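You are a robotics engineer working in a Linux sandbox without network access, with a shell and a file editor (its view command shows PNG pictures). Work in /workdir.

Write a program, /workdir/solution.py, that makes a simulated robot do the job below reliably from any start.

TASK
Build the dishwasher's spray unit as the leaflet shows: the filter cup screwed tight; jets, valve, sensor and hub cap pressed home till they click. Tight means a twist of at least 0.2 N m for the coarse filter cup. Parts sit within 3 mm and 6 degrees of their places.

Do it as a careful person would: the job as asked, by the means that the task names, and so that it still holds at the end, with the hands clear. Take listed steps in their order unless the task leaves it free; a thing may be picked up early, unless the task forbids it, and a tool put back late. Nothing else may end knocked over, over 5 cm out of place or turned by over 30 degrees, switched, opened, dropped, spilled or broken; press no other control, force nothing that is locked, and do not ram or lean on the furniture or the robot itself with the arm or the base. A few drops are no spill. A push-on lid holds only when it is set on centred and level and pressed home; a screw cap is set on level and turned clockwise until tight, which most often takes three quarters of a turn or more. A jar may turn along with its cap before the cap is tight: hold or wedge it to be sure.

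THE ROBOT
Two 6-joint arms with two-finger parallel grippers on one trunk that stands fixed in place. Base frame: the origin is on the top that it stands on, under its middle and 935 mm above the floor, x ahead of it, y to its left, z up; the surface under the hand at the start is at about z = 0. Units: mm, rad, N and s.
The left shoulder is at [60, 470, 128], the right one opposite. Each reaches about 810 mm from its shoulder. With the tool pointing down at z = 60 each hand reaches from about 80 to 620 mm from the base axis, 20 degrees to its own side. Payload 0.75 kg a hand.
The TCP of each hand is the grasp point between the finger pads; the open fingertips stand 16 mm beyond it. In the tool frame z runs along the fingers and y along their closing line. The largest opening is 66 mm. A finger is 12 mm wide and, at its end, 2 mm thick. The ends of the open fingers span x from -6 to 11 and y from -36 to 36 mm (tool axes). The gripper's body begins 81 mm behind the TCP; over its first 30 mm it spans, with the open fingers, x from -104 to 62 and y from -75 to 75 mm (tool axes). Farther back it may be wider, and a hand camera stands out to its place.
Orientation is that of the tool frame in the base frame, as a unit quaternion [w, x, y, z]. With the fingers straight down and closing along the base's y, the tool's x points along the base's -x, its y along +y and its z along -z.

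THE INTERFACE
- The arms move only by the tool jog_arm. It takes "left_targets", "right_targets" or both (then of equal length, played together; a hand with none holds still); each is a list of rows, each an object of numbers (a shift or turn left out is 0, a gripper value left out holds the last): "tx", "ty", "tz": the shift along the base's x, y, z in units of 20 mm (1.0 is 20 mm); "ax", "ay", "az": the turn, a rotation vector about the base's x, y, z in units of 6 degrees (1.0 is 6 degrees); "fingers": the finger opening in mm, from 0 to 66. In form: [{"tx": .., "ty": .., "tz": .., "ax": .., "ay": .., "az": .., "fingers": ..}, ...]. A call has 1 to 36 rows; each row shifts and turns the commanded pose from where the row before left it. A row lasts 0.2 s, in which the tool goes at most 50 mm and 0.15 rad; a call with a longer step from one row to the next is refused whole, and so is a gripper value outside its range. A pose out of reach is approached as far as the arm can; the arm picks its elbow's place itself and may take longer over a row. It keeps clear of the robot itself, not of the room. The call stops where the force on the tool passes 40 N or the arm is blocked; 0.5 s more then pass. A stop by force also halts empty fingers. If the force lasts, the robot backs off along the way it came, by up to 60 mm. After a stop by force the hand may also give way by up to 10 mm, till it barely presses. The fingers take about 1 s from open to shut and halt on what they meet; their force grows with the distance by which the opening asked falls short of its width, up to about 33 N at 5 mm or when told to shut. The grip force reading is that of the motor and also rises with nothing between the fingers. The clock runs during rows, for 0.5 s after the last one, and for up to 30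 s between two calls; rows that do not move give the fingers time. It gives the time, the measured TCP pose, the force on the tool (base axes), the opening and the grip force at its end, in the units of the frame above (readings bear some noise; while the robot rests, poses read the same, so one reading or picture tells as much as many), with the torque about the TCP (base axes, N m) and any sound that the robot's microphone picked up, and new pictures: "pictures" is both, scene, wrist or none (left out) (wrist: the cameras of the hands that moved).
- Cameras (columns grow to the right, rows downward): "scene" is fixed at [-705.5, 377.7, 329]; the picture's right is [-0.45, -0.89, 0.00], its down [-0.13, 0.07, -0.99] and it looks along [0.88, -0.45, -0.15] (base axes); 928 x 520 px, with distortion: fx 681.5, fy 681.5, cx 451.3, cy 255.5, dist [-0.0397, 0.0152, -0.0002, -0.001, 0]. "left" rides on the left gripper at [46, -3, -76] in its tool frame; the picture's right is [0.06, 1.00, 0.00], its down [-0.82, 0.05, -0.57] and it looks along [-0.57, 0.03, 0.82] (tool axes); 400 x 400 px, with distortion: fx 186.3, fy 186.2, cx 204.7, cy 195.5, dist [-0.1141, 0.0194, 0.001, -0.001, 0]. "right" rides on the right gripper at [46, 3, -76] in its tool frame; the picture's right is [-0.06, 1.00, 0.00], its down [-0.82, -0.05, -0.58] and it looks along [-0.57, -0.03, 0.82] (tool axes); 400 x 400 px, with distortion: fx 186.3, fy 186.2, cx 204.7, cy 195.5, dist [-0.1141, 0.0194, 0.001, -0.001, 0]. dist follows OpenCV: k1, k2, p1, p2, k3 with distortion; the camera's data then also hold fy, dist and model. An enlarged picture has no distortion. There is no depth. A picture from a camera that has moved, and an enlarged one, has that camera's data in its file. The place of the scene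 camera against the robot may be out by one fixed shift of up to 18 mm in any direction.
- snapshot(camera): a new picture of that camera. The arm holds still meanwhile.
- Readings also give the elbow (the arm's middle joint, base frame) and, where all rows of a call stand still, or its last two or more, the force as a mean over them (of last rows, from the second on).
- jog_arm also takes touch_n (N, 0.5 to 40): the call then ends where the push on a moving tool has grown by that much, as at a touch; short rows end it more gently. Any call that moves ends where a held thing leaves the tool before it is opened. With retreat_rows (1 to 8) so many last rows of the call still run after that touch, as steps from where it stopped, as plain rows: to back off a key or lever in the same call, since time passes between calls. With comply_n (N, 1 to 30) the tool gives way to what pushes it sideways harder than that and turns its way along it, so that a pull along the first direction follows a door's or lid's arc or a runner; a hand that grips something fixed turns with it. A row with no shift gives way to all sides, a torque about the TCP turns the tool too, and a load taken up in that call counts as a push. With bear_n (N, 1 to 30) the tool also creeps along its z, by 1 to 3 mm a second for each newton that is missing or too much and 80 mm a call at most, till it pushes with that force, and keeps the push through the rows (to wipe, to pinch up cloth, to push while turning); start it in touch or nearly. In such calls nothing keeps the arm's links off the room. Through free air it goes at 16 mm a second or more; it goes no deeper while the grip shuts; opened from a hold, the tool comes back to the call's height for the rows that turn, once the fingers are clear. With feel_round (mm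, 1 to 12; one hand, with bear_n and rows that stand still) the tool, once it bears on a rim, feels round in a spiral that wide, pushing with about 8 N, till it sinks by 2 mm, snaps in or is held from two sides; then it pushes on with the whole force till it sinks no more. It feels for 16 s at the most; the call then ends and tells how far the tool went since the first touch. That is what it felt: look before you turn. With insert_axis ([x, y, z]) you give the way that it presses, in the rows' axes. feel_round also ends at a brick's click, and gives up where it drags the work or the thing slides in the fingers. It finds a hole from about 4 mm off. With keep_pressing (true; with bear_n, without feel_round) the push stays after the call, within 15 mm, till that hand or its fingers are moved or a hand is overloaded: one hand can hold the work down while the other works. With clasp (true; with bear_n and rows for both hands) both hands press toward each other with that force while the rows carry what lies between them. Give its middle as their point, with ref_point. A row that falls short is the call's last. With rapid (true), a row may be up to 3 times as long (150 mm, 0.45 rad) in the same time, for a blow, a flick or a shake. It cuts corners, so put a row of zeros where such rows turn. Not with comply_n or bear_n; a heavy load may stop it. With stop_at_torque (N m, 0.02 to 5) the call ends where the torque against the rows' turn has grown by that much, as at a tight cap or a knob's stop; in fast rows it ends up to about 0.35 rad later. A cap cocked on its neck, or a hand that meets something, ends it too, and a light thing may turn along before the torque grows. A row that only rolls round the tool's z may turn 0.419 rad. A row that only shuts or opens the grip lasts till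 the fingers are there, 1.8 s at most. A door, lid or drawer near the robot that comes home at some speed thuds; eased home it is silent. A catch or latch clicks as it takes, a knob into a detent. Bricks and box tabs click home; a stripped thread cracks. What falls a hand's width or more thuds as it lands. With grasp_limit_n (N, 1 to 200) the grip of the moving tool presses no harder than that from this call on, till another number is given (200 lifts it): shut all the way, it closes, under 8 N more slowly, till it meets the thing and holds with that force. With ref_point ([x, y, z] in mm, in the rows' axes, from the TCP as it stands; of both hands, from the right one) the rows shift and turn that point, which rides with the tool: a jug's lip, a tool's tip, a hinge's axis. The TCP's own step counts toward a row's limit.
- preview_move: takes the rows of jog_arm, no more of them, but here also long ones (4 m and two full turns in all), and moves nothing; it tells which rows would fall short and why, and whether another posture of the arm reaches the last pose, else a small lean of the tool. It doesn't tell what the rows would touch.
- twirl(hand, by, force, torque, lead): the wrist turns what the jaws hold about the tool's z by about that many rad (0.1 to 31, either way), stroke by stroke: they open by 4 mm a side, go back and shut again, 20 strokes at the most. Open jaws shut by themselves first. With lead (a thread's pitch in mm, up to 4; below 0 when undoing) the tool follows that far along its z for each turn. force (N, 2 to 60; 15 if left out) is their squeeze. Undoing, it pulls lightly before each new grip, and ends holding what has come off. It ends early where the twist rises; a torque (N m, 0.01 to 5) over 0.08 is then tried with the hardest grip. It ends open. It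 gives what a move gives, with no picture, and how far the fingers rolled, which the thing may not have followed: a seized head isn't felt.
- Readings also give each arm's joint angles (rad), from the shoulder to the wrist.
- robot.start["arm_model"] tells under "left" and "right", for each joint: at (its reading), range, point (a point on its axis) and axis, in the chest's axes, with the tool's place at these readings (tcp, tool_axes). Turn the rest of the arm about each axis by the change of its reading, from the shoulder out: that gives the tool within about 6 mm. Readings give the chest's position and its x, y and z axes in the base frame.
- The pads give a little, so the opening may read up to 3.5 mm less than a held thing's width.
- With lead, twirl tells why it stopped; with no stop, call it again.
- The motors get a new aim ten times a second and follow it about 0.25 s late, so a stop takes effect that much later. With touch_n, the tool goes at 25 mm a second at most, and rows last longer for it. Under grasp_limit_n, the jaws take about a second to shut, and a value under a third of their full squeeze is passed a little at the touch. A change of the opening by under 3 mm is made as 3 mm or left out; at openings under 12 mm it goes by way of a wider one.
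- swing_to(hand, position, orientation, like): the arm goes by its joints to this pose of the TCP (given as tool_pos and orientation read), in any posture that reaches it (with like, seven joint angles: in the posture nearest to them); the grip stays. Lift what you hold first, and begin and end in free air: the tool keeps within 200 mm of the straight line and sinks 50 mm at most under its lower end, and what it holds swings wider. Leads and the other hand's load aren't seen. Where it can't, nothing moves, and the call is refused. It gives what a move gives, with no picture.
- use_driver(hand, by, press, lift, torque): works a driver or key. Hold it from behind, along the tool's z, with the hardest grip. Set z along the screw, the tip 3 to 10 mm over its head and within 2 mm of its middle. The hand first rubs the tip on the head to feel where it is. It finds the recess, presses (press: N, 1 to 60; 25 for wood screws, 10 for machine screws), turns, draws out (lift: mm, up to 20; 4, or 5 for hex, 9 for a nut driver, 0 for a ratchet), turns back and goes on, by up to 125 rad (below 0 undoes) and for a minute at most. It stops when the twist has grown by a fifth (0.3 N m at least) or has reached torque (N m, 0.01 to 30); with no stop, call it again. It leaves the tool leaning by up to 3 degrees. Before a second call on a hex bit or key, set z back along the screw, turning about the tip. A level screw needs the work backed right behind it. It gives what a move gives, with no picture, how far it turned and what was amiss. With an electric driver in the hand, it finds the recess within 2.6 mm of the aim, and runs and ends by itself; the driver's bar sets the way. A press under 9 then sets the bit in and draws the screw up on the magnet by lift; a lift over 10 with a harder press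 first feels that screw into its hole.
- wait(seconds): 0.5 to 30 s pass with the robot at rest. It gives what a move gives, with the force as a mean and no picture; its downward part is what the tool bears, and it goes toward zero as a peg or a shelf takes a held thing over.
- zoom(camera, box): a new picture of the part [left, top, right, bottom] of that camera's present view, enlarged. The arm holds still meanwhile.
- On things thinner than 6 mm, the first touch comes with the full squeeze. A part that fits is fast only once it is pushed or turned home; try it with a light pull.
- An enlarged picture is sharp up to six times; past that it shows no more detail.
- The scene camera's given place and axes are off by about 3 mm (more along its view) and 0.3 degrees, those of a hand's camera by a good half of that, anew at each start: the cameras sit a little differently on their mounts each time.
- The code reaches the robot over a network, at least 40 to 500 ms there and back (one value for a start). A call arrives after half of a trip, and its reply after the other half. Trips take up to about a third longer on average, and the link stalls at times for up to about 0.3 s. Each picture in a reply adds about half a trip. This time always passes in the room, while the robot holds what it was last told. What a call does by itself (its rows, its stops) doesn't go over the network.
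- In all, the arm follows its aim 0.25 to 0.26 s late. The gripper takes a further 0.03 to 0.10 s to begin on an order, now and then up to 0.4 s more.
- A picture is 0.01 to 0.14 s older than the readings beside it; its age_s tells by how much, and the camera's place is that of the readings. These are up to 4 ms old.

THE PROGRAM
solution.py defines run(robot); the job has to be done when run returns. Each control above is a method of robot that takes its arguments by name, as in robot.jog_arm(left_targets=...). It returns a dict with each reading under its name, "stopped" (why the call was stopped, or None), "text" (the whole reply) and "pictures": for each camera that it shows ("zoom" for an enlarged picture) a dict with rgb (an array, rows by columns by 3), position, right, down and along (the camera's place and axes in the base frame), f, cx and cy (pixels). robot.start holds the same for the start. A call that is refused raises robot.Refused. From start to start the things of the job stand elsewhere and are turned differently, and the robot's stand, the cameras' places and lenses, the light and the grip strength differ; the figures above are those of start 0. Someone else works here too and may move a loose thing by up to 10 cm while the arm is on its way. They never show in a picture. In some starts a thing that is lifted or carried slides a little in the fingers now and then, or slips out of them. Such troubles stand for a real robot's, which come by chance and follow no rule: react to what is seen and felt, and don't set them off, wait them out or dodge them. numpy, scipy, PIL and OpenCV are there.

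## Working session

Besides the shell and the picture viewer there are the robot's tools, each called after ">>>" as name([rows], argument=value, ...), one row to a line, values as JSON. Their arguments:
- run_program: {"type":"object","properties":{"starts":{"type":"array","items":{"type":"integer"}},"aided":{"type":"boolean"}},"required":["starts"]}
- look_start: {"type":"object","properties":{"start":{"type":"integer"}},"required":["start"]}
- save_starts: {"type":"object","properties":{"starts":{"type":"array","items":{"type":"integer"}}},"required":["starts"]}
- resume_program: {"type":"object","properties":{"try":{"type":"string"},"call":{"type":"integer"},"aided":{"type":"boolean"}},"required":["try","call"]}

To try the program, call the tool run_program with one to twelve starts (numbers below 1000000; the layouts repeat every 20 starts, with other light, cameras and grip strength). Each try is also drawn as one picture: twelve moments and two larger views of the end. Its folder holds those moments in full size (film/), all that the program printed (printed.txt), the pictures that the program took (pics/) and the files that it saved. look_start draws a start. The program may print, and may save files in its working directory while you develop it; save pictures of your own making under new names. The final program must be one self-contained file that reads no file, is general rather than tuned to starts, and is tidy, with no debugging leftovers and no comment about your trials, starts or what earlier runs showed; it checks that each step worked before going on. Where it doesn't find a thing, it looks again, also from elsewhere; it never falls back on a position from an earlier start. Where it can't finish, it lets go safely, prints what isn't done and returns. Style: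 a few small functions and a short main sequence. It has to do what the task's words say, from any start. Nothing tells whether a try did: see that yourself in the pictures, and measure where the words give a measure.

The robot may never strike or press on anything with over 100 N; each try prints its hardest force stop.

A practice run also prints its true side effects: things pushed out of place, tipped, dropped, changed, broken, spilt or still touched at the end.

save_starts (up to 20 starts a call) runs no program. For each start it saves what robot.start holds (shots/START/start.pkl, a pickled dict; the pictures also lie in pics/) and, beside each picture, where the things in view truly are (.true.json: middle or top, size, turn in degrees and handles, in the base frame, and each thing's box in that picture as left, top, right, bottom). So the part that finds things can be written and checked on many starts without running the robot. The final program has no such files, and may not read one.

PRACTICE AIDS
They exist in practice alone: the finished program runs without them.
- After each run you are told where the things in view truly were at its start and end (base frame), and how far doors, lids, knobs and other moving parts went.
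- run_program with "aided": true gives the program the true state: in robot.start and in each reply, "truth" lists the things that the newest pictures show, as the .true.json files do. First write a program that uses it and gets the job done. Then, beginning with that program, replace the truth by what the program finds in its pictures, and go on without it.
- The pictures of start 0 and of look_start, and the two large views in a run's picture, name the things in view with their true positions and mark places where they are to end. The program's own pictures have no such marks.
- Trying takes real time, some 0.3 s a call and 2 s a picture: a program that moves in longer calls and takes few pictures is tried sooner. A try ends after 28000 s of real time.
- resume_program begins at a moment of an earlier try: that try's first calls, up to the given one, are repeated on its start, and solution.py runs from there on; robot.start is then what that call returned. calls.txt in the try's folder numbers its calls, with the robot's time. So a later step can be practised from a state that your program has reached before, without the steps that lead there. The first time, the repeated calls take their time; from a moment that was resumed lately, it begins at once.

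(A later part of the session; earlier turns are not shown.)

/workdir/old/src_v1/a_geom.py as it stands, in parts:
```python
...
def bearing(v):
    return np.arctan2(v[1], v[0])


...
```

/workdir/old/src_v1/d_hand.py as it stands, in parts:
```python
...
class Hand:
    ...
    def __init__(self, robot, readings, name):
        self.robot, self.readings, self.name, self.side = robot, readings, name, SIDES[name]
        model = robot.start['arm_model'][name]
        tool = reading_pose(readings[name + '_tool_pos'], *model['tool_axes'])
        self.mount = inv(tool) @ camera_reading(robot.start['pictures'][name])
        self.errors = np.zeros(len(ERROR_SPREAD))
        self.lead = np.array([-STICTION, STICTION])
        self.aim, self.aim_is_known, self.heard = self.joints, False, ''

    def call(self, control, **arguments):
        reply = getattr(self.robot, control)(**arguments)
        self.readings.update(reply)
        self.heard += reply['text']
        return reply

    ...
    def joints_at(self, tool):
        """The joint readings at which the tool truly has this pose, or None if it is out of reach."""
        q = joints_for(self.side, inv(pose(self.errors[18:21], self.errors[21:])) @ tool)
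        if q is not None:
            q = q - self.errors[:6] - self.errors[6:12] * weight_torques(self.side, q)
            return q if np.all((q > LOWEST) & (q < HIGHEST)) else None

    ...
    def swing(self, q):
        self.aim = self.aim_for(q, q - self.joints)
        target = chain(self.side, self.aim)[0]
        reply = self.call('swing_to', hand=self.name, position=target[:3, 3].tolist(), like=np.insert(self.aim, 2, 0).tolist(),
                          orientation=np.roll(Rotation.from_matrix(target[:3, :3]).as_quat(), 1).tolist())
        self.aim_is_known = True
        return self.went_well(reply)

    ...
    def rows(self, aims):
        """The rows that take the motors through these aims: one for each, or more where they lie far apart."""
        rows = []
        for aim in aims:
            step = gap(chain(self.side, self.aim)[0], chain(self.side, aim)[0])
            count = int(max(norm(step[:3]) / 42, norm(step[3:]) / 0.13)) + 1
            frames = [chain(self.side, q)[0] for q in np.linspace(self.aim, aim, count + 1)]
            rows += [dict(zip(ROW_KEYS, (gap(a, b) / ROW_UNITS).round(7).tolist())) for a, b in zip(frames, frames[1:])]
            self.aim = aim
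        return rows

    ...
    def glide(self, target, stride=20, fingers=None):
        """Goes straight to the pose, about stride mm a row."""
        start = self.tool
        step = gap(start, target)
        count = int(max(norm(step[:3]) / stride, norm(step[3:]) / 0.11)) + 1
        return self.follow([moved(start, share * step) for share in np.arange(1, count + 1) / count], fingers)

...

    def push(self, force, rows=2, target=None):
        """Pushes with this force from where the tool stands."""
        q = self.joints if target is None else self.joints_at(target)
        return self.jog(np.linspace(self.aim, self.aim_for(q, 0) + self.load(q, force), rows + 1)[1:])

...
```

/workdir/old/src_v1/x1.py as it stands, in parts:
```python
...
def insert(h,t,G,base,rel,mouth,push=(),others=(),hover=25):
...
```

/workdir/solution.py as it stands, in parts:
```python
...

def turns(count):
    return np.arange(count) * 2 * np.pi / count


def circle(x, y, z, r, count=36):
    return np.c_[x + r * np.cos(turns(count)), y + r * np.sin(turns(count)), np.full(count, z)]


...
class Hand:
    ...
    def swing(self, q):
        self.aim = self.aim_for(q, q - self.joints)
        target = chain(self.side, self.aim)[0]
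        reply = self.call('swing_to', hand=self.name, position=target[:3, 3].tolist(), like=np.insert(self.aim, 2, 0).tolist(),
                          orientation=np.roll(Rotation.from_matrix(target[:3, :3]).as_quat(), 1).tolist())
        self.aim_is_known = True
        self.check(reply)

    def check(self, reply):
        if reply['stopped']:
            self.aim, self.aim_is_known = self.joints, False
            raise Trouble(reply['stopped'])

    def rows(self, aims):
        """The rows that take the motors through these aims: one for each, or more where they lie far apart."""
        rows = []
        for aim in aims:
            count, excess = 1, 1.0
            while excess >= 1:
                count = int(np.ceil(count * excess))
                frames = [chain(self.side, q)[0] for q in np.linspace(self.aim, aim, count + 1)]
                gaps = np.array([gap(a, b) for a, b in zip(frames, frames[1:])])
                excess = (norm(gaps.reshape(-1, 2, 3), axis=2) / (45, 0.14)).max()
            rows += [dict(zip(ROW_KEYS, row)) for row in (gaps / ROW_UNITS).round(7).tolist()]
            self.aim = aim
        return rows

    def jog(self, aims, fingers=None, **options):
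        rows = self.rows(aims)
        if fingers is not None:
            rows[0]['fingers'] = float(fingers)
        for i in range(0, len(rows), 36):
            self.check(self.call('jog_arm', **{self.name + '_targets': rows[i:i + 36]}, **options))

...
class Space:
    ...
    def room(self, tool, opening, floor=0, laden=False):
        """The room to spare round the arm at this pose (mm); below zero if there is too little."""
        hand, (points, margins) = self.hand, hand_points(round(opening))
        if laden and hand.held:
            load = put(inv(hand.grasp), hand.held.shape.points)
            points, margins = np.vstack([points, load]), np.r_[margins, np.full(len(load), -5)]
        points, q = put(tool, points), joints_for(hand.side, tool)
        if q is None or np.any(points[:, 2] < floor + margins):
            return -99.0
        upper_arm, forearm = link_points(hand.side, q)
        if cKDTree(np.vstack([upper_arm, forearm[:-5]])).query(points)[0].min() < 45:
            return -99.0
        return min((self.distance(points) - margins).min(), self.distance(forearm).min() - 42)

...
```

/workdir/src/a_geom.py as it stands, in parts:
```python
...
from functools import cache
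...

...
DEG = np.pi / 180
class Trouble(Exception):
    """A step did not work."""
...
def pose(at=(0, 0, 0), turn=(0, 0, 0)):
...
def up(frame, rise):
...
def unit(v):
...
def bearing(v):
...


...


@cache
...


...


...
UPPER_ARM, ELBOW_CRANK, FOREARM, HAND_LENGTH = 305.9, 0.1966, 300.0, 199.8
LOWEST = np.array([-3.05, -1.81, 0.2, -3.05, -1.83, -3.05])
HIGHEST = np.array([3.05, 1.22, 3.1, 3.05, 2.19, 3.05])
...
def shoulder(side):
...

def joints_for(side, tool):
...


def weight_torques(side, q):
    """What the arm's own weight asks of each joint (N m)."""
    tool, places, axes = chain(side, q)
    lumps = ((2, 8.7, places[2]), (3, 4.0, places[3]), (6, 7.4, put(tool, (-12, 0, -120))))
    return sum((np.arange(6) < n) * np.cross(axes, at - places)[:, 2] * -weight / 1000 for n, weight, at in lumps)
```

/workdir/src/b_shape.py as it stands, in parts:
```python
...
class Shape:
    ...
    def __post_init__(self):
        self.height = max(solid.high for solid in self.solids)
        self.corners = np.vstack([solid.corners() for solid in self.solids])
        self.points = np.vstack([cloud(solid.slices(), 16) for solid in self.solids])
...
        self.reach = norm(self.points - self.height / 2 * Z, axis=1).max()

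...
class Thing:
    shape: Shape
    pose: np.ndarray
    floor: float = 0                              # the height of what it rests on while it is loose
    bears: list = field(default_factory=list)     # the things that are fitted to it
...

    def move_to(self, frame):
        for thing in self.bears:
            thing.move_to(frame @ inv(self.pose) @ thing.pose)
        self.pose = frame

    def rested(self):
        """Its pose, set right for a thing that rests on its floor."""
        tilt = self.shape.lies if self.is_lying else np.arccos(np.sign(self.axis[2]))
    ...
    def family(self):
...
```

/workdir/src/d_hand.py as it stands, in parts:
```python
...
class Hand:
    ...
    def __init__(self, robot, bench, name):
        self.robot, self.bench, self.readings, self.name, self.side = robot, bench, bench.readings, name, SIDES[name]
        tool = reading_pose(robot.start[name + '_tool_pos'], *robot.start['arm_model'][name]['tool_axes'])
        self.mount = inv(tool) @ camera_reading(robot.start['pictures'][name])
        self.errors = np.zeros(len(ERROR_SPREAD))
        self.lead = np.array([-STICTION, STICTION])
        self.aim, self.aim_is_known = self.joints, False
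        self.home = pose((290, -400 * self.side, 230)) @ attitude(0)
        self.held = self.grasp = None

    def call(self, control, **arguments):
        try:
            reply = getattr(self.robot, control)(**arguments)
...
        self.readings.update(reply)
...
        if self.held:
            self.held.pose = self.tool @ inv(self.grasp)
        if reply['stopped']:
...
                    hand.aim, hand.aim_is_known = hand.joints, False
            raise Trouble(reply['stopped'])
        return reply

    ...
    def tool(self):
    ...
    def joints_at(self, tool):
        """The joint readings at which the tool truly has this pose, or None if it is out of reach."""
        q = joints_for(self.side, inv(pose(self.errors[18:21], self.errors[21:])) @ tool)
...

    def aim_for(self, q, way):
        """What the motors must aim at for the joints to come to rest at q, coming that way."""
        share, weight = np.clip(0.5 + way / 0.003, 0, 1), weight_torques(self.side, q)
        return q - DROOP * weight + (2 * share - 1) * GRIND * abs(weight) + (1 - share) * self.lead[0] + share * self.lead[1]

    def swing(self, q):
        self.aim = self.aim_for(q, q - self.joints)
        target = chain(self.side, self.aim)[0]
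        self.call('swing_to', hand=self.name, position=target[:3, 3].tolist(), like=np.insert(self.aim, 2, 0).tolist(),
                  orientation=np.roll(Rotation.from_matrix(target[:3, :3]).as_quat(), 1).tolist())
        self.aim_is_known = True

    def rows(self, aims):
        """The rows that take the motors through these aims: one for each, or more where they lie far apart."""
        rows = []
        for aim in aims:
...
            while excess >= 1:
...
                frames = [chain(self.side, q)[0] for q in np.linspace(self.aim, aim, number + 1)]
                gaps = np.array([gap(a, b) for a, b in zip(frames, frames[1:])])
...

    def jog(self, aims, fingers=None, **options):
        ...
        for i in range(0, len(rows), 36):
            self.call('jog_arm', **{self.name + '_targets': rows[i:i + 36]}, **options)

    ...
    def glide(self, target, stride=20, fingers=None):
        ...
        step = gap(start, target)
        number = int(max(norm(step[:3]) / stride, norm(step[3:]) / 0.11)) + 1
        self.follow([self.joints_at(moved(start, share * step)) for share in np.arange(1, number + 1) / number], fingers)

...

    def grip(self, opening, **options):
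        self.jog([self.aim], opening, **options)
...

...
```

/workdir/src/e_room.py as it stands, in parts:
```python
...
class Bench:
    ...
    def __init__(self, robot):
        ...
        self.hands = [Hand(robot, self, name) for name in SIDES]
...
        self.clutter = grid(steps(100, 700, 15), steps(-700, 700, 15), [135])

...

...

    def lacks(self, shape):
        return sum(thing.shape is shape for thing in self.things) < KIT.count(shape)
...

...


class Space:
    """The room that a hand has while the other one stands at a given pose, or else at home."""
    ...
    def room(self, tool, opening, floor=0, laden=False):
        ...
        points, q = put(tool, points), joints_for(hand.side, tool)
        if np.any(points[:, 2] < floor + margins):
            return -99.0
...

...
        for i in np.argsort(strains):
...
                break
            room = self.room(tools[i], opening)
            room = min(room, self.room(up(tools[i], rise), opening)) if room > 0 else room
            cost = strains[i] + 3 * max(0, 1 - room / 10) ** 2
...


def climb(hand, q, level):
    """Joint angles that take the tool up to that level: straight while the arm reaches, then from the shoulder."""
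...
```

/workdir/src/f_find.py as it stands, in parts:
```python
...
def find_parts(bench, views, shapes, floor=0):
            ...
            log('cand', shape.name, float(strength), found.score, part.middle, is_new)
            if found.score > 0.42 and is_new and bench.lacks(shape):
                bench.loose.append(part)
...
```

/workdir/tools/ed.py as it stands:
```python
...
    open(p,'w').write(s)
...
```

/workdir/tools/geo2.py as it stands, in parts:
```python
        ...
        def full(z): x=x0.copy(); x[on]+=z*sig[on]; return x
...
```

```bash
cd /workdir && python3 - <<'EOF'
def sub(p,*pairs):
    s=open(p).read()
    for a,b in pairs:
        assert a in s,(p,a); s=s.replace(a,b)
    open(p,'w').write(s)
def between(p,a,b,new):
    s=open(p).read(); i=s.index(a); j=s.index(b,i) if b else len(s); open(p,'w').write(s[:i]+new+s[j:])
open('tools/ed.py','w').write('''def sub(p,*pairs):
    p='/workdir/src/'+p; s=open(p).read()
    for a,b in pairs:
        assert a in s,(p,a); s=s.replace(a,b)
    open(p,'w').write(s)
def between(p,a,b,new):
    p='/workdir/src/'+p; s=open(p).read(); i=s.index(a); j=s.index(b,i) if b else len(s); open(p,'w').write(s[:i]+new+s[j:])
''')
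sub('src/f_find.py',("found.score > 0.5 and is_new","found.score > 0.42 and is_new"))
sub('src/a_geom.py',("from itertools import combinations","from heapq import heappop, heappush\nfrom itertools import combinations, count"),
 ("return np.arctan2(v[1], v[0])","return np.arctan2(v[..., 1], v[..., 0])"),
 ("def turns(count):\n    return np.arange(count) * 2 * np.pi / count","def turns(number):\n    return np.arange(number) * 2 * np.pi / number\n\n\n@cache\ndef spins(number):\n    return np.array([pose(turn=angle * Z) for angle in turns(number)])"),
 ("def circle(x, y, z, r, count=36):\n    return np.c_[x + r * np.cos(turns(count)), y + r * np.sin(turns(count)), np.full(count, z)]","def circle(x, y, z, r):\n    return spins(36)[:, :3, 0] * r + (x, y, z)"))
between('src/a_geom.py','def joints_for','def weight_torques','''def joints_for(side, tool):
    """The joint angles for one tool pose or many. Where the arm is too short, the elbow is stretched past its limit."""
    wrist = tool[..., :3, 3] - HAND_LENGTH * tool[..., :3, 2] - shoulder(side)
    bend = np.arccos(np.minimum(((wrist ** 2).sum(-1) - UPPER_ARM ** 2 - FOREARM ** 2) / (2 * UPPER_ARM * FOREARM), 1))
    lean = np.arccos(unit(wrist)[..., 2]) - np.arctan2(FOREARM * np.sin(bend), UPPER_ARM + FOREARM * np.cos(bend))
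    rest = Rotation.from_euler('zy', -np.stack([bearing(wrist), lean + bend], -1)).as_matrix() @ tool[..., :3, :3]
    return np.stack([side * bearing(wrist), lean - ELBOW_CRANK, bend + ELBOW_CRANK, side * bearing(rest[..., 2]),
                     np.arccos(np.clip(rest[..., 2, 2], -1, 1)), side * np.arctan2(rest[..., 2, 1], -rest[..., 2, 0])], -1)


''')
sub('src/b_shape.py',("    top_is_known: bool = False\n","    seat: object = None                           # where it is fitted itself\n    discs: tuple = ((), ())                       # how clearly each look at its top, and at its foot, showed a disc\n"),
 ("        self.reach = norm(","        self.flip = pose(self.height * Z, np.pi * X)\n        self.gape = min(self.width + 11, 66)\n        self.reach = norm("))
between('src/d_hand.py','        if q is not None:\n            q = q - self.errors','    def aim_for','''        readings = q - self.errors[:6] - self.errors[6:12] * weight_torques(self.side, q)
        return readings if q[2] > LOWEST[2] and np.all((readings > LOWEST) & (readings < HIGHEST)) else None

''')
between('src/d_hand.py','    def push(self','    def grip(','')
sub('src/d_hand.py',("self.aim, self.aim_is_known, self.heard = self.joints, False, ''","self.aim, self.aim_is_known = self.joints, False"),
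 ("        self.heard += reply['text']\n","        self.bench.heard += ''.join(line for line in reply['text'].splitlines() if 'heard' in line)\n"),
 ("""        reply = getattr(self.robot, control)(**arguments)
""","""        try:
            reply = getattr(self.robot, control)(**arguments)
        except self.robot.Refused as refusal:
            reply = {'stopped': str(refusal), 'text': ''}
"""),
 ("""            self.held.pose = self.tool @ inv(self.grasp)
        return reply""","""            self.held.pose = self.tool @ inv(self.grasp)
        if reply['stopped']:
            for hand in self.bench.hands:
                if hand is self or hand.name + '_targets' in arguments:
                    hand.aim, hand.aim_is_known = hand.joints, False
            raise Trouble(reply['stopped'])
        return reply"""),
 ("""        reply = self.call('swing_to', hand=self.name, position=target[:3, 3].tolist(), like=np.insert(self.aim, 2, 0).tolist(),
                          orientation""","""        self.call('swing_to', hand=self.name, position=target[:3, 3].tolist(), like=np.insert(self.aim, 2, 0).tolist(),
                  orientation"""),
 ("""        self.check(reply)

    def check(self, reply):
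        if reply['stopped']:
            self.aim, self.aim_is_known = self.joints, False
            raise Trouble(reply['stopped'])
""",""),
 ("self.check(self.call('jog_arm', **{self.name + '_targets': rows[i:i + 36]}, **options))","self.call('jog_arm', **{self.name + '_targets': rows[i:i + 36]}, **options)"),
 ("count, excess = 1, 1.0","number, excess = 1, 1.0"),("count = int(np.ceil(count * excess))","number = int(np.ceil(number * excess))"),("aim, count + 1)","aim, number + 1)"),
 ("count = int(max(norm(step","number = int(max(norm(step"),("np.arange(1, count + 1) / count]","np.arange(1, number + 1) / number]"))
between('src/e_room.py','def strain','class Space','''def strain(side, tools):
    """How awkward each pose is for the arm; infinite if it is out of reach."""
    q, tilt = joints_for(side, tools), np.arccos(np.clip(-tools[:, 2, 2], -1, 1))
    is_reached = np.all((q > LOWEST + 0.14) & (q < HIGHEST - 0.14), 1) & (q[:, 4] > 0.25) & (tilt < 60 * DEG)
    terms = tilt / 0.8, 0.35 / (q[:, 2] - 0.19), q[:, 3] / 2.5, 0.35 / (q[:, 4] + 0.01), q[:, 5] / 4
    return np.where(is_reached, np.square(terms).sum(0), np.inf)


''')
between('src/e_room.py','    def easiest','def climb','''    def easiest(self, tools, opening, rise):
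        """The pose, out of these, that is best reached from this far above, and what it costs."""
        strains = np.maximum(strain(self.hand.side, tools), strain(self.hand.side, pose(rise * Z) @ tools))
        best, least = None, np.inf
        for i in np.argsort(strains):
            if strains[i] + 0.2 >= least:
                break
            room = self.room(tools[i], opening)
            room = min(room, self.room(up(tools[i], rise), opening)) if room > 0 else room
            cost = strains[i] + 3 * max(0, 1 - room / 10) ** 2
            if room > 0 and cost < least:
                best, least = tools[i], cost
        return best, least


''')
sub('src/e_room.py',("if q is None or np.any(points","if np.any(points"),("self.sump, self.loose = None, []","self.sump, self.loose, self.heard = None, [], ''"),
 ("    def lacks(self","    def fitted(self, shape):\n        return next(thing for thing in self.sump.family() if thing.shape is shape)\n\n    def lacks(self"))
EOF
grep -h "heard" runs/01[3-6]*/log.txt | cut -c1-160 | head -8; grep -h "   \* " runs/01[0-7]*/log.txt | grep -v heard | cut -c13-200 | sort | uniq -c | sort -rn | head -12; grep -n -A9 "inhand hub seal" runs/013_start0/log.txt | cut -c1-150 | tail -22
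```

```text
 191  444.9    * jog_arm  heard: snap
  25  481.2    * jog_arm  heard: pop
  31  486.8    * jog_arm  heard: thud
  81  560.4    * jog_arm  heard: snap
  91  574.5    * jog_arm stopped in row 7 (left hand): the force on the tool passed its limit at 48 N (the readings are from after the stop); the commanded pose
      7    * jog_arm  stops so far: 3, the hardest at 48 N
      5    * twirl the jaws are shut, and hold nothing fingers rolled: 0.0 | strokes: 0 | stopped: the jaws are shut, and hold nothing
      3    * twirl  fingers rolled: 0.995 | strokes: 1
      1    * twirl the twist at the wrist rose to the torque asked for fingers rolled: 1.676 | strokes: 3 | stopped: the twist at the wrist rose to the torque asked for
      1    * twirl the grip shut on nothing fingers rolled: 0.0 | strokes: 0 | stopped: the grip shut on nothing
      1    * swing_to  stops so far: 3, the hardest at 48 N
      1    * jog_arm stopped in row 5 (left hand): the force on the tool passed its limit at 46 N (the readings are from after the stop); the commanded pose is now the measured one stops so far: 2
      1    * jog_arm stopped in row 4 (right hand): the torque grew by the amount asked; the commanded pose is now the measured one stopped in row 4 (right hand): the torque grew by the amount ask
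      1    * jog_arm stopped in row 11 (left hand): the force on the tool passed its limit at 40 N (the readings are from after the stop); the commanded pose is now the measured one stops so far: 
      1    * jog_arm  stops so far: 1, the hardest at 48 N
26:  65  280.5 inhand hub seal 0.57 194 [-1.1  1.   0.9 -0.2 -1.  -0.2] op 30.10
27:  69  286.6 inhand hub seal 0.50 194 [-0.4  0.1  0.2  0.1  1.5 -0. ] op 30.10
28-  70  286.6 base 0.70 183 [ 0.1 -0.  -0.2 -0.   0.1 -0.2]
29-  71  286.6 find sump 0.62 240 [ 0.3 -0.1  0.4 -0.1 -0.   0.1]
30-  74  291.9 above [-0.7 -0.1 57.6 -0.   0.2  0. ] F [-1.8, 2.2, -2.0] op 30.10
31-  75  294.4 in [ 0.3 -1.4 48.4 -0.5 -0.2 -0.1] F [2.7, -4.2, 1.4] op 30.10
32-  77  297.9 down [ 1.2 -3.8 11.  -1.5 -0.5  0.1] F [-0.1, 0.7, 2.6] op 30.10
33-  78  297.9 end [ 1.2 -3.8 11.  -1.5 -0.5  0.1] F [-0.1, 0.7, 2.6] op 30.10
34-  81  301.0 find hub seal 0.12 240 [ 0.3 -0.5  1.9  1.5  0.  -0.1]
35-  88  311.7 find bearing ring 0.97 240 [-0.4  1.   1.5 -0.2 -1.1 -2.4]
36-  93  319.7 at grasp [-1.9 -0.9 -0.9  0.   0.2 -0.1]
```

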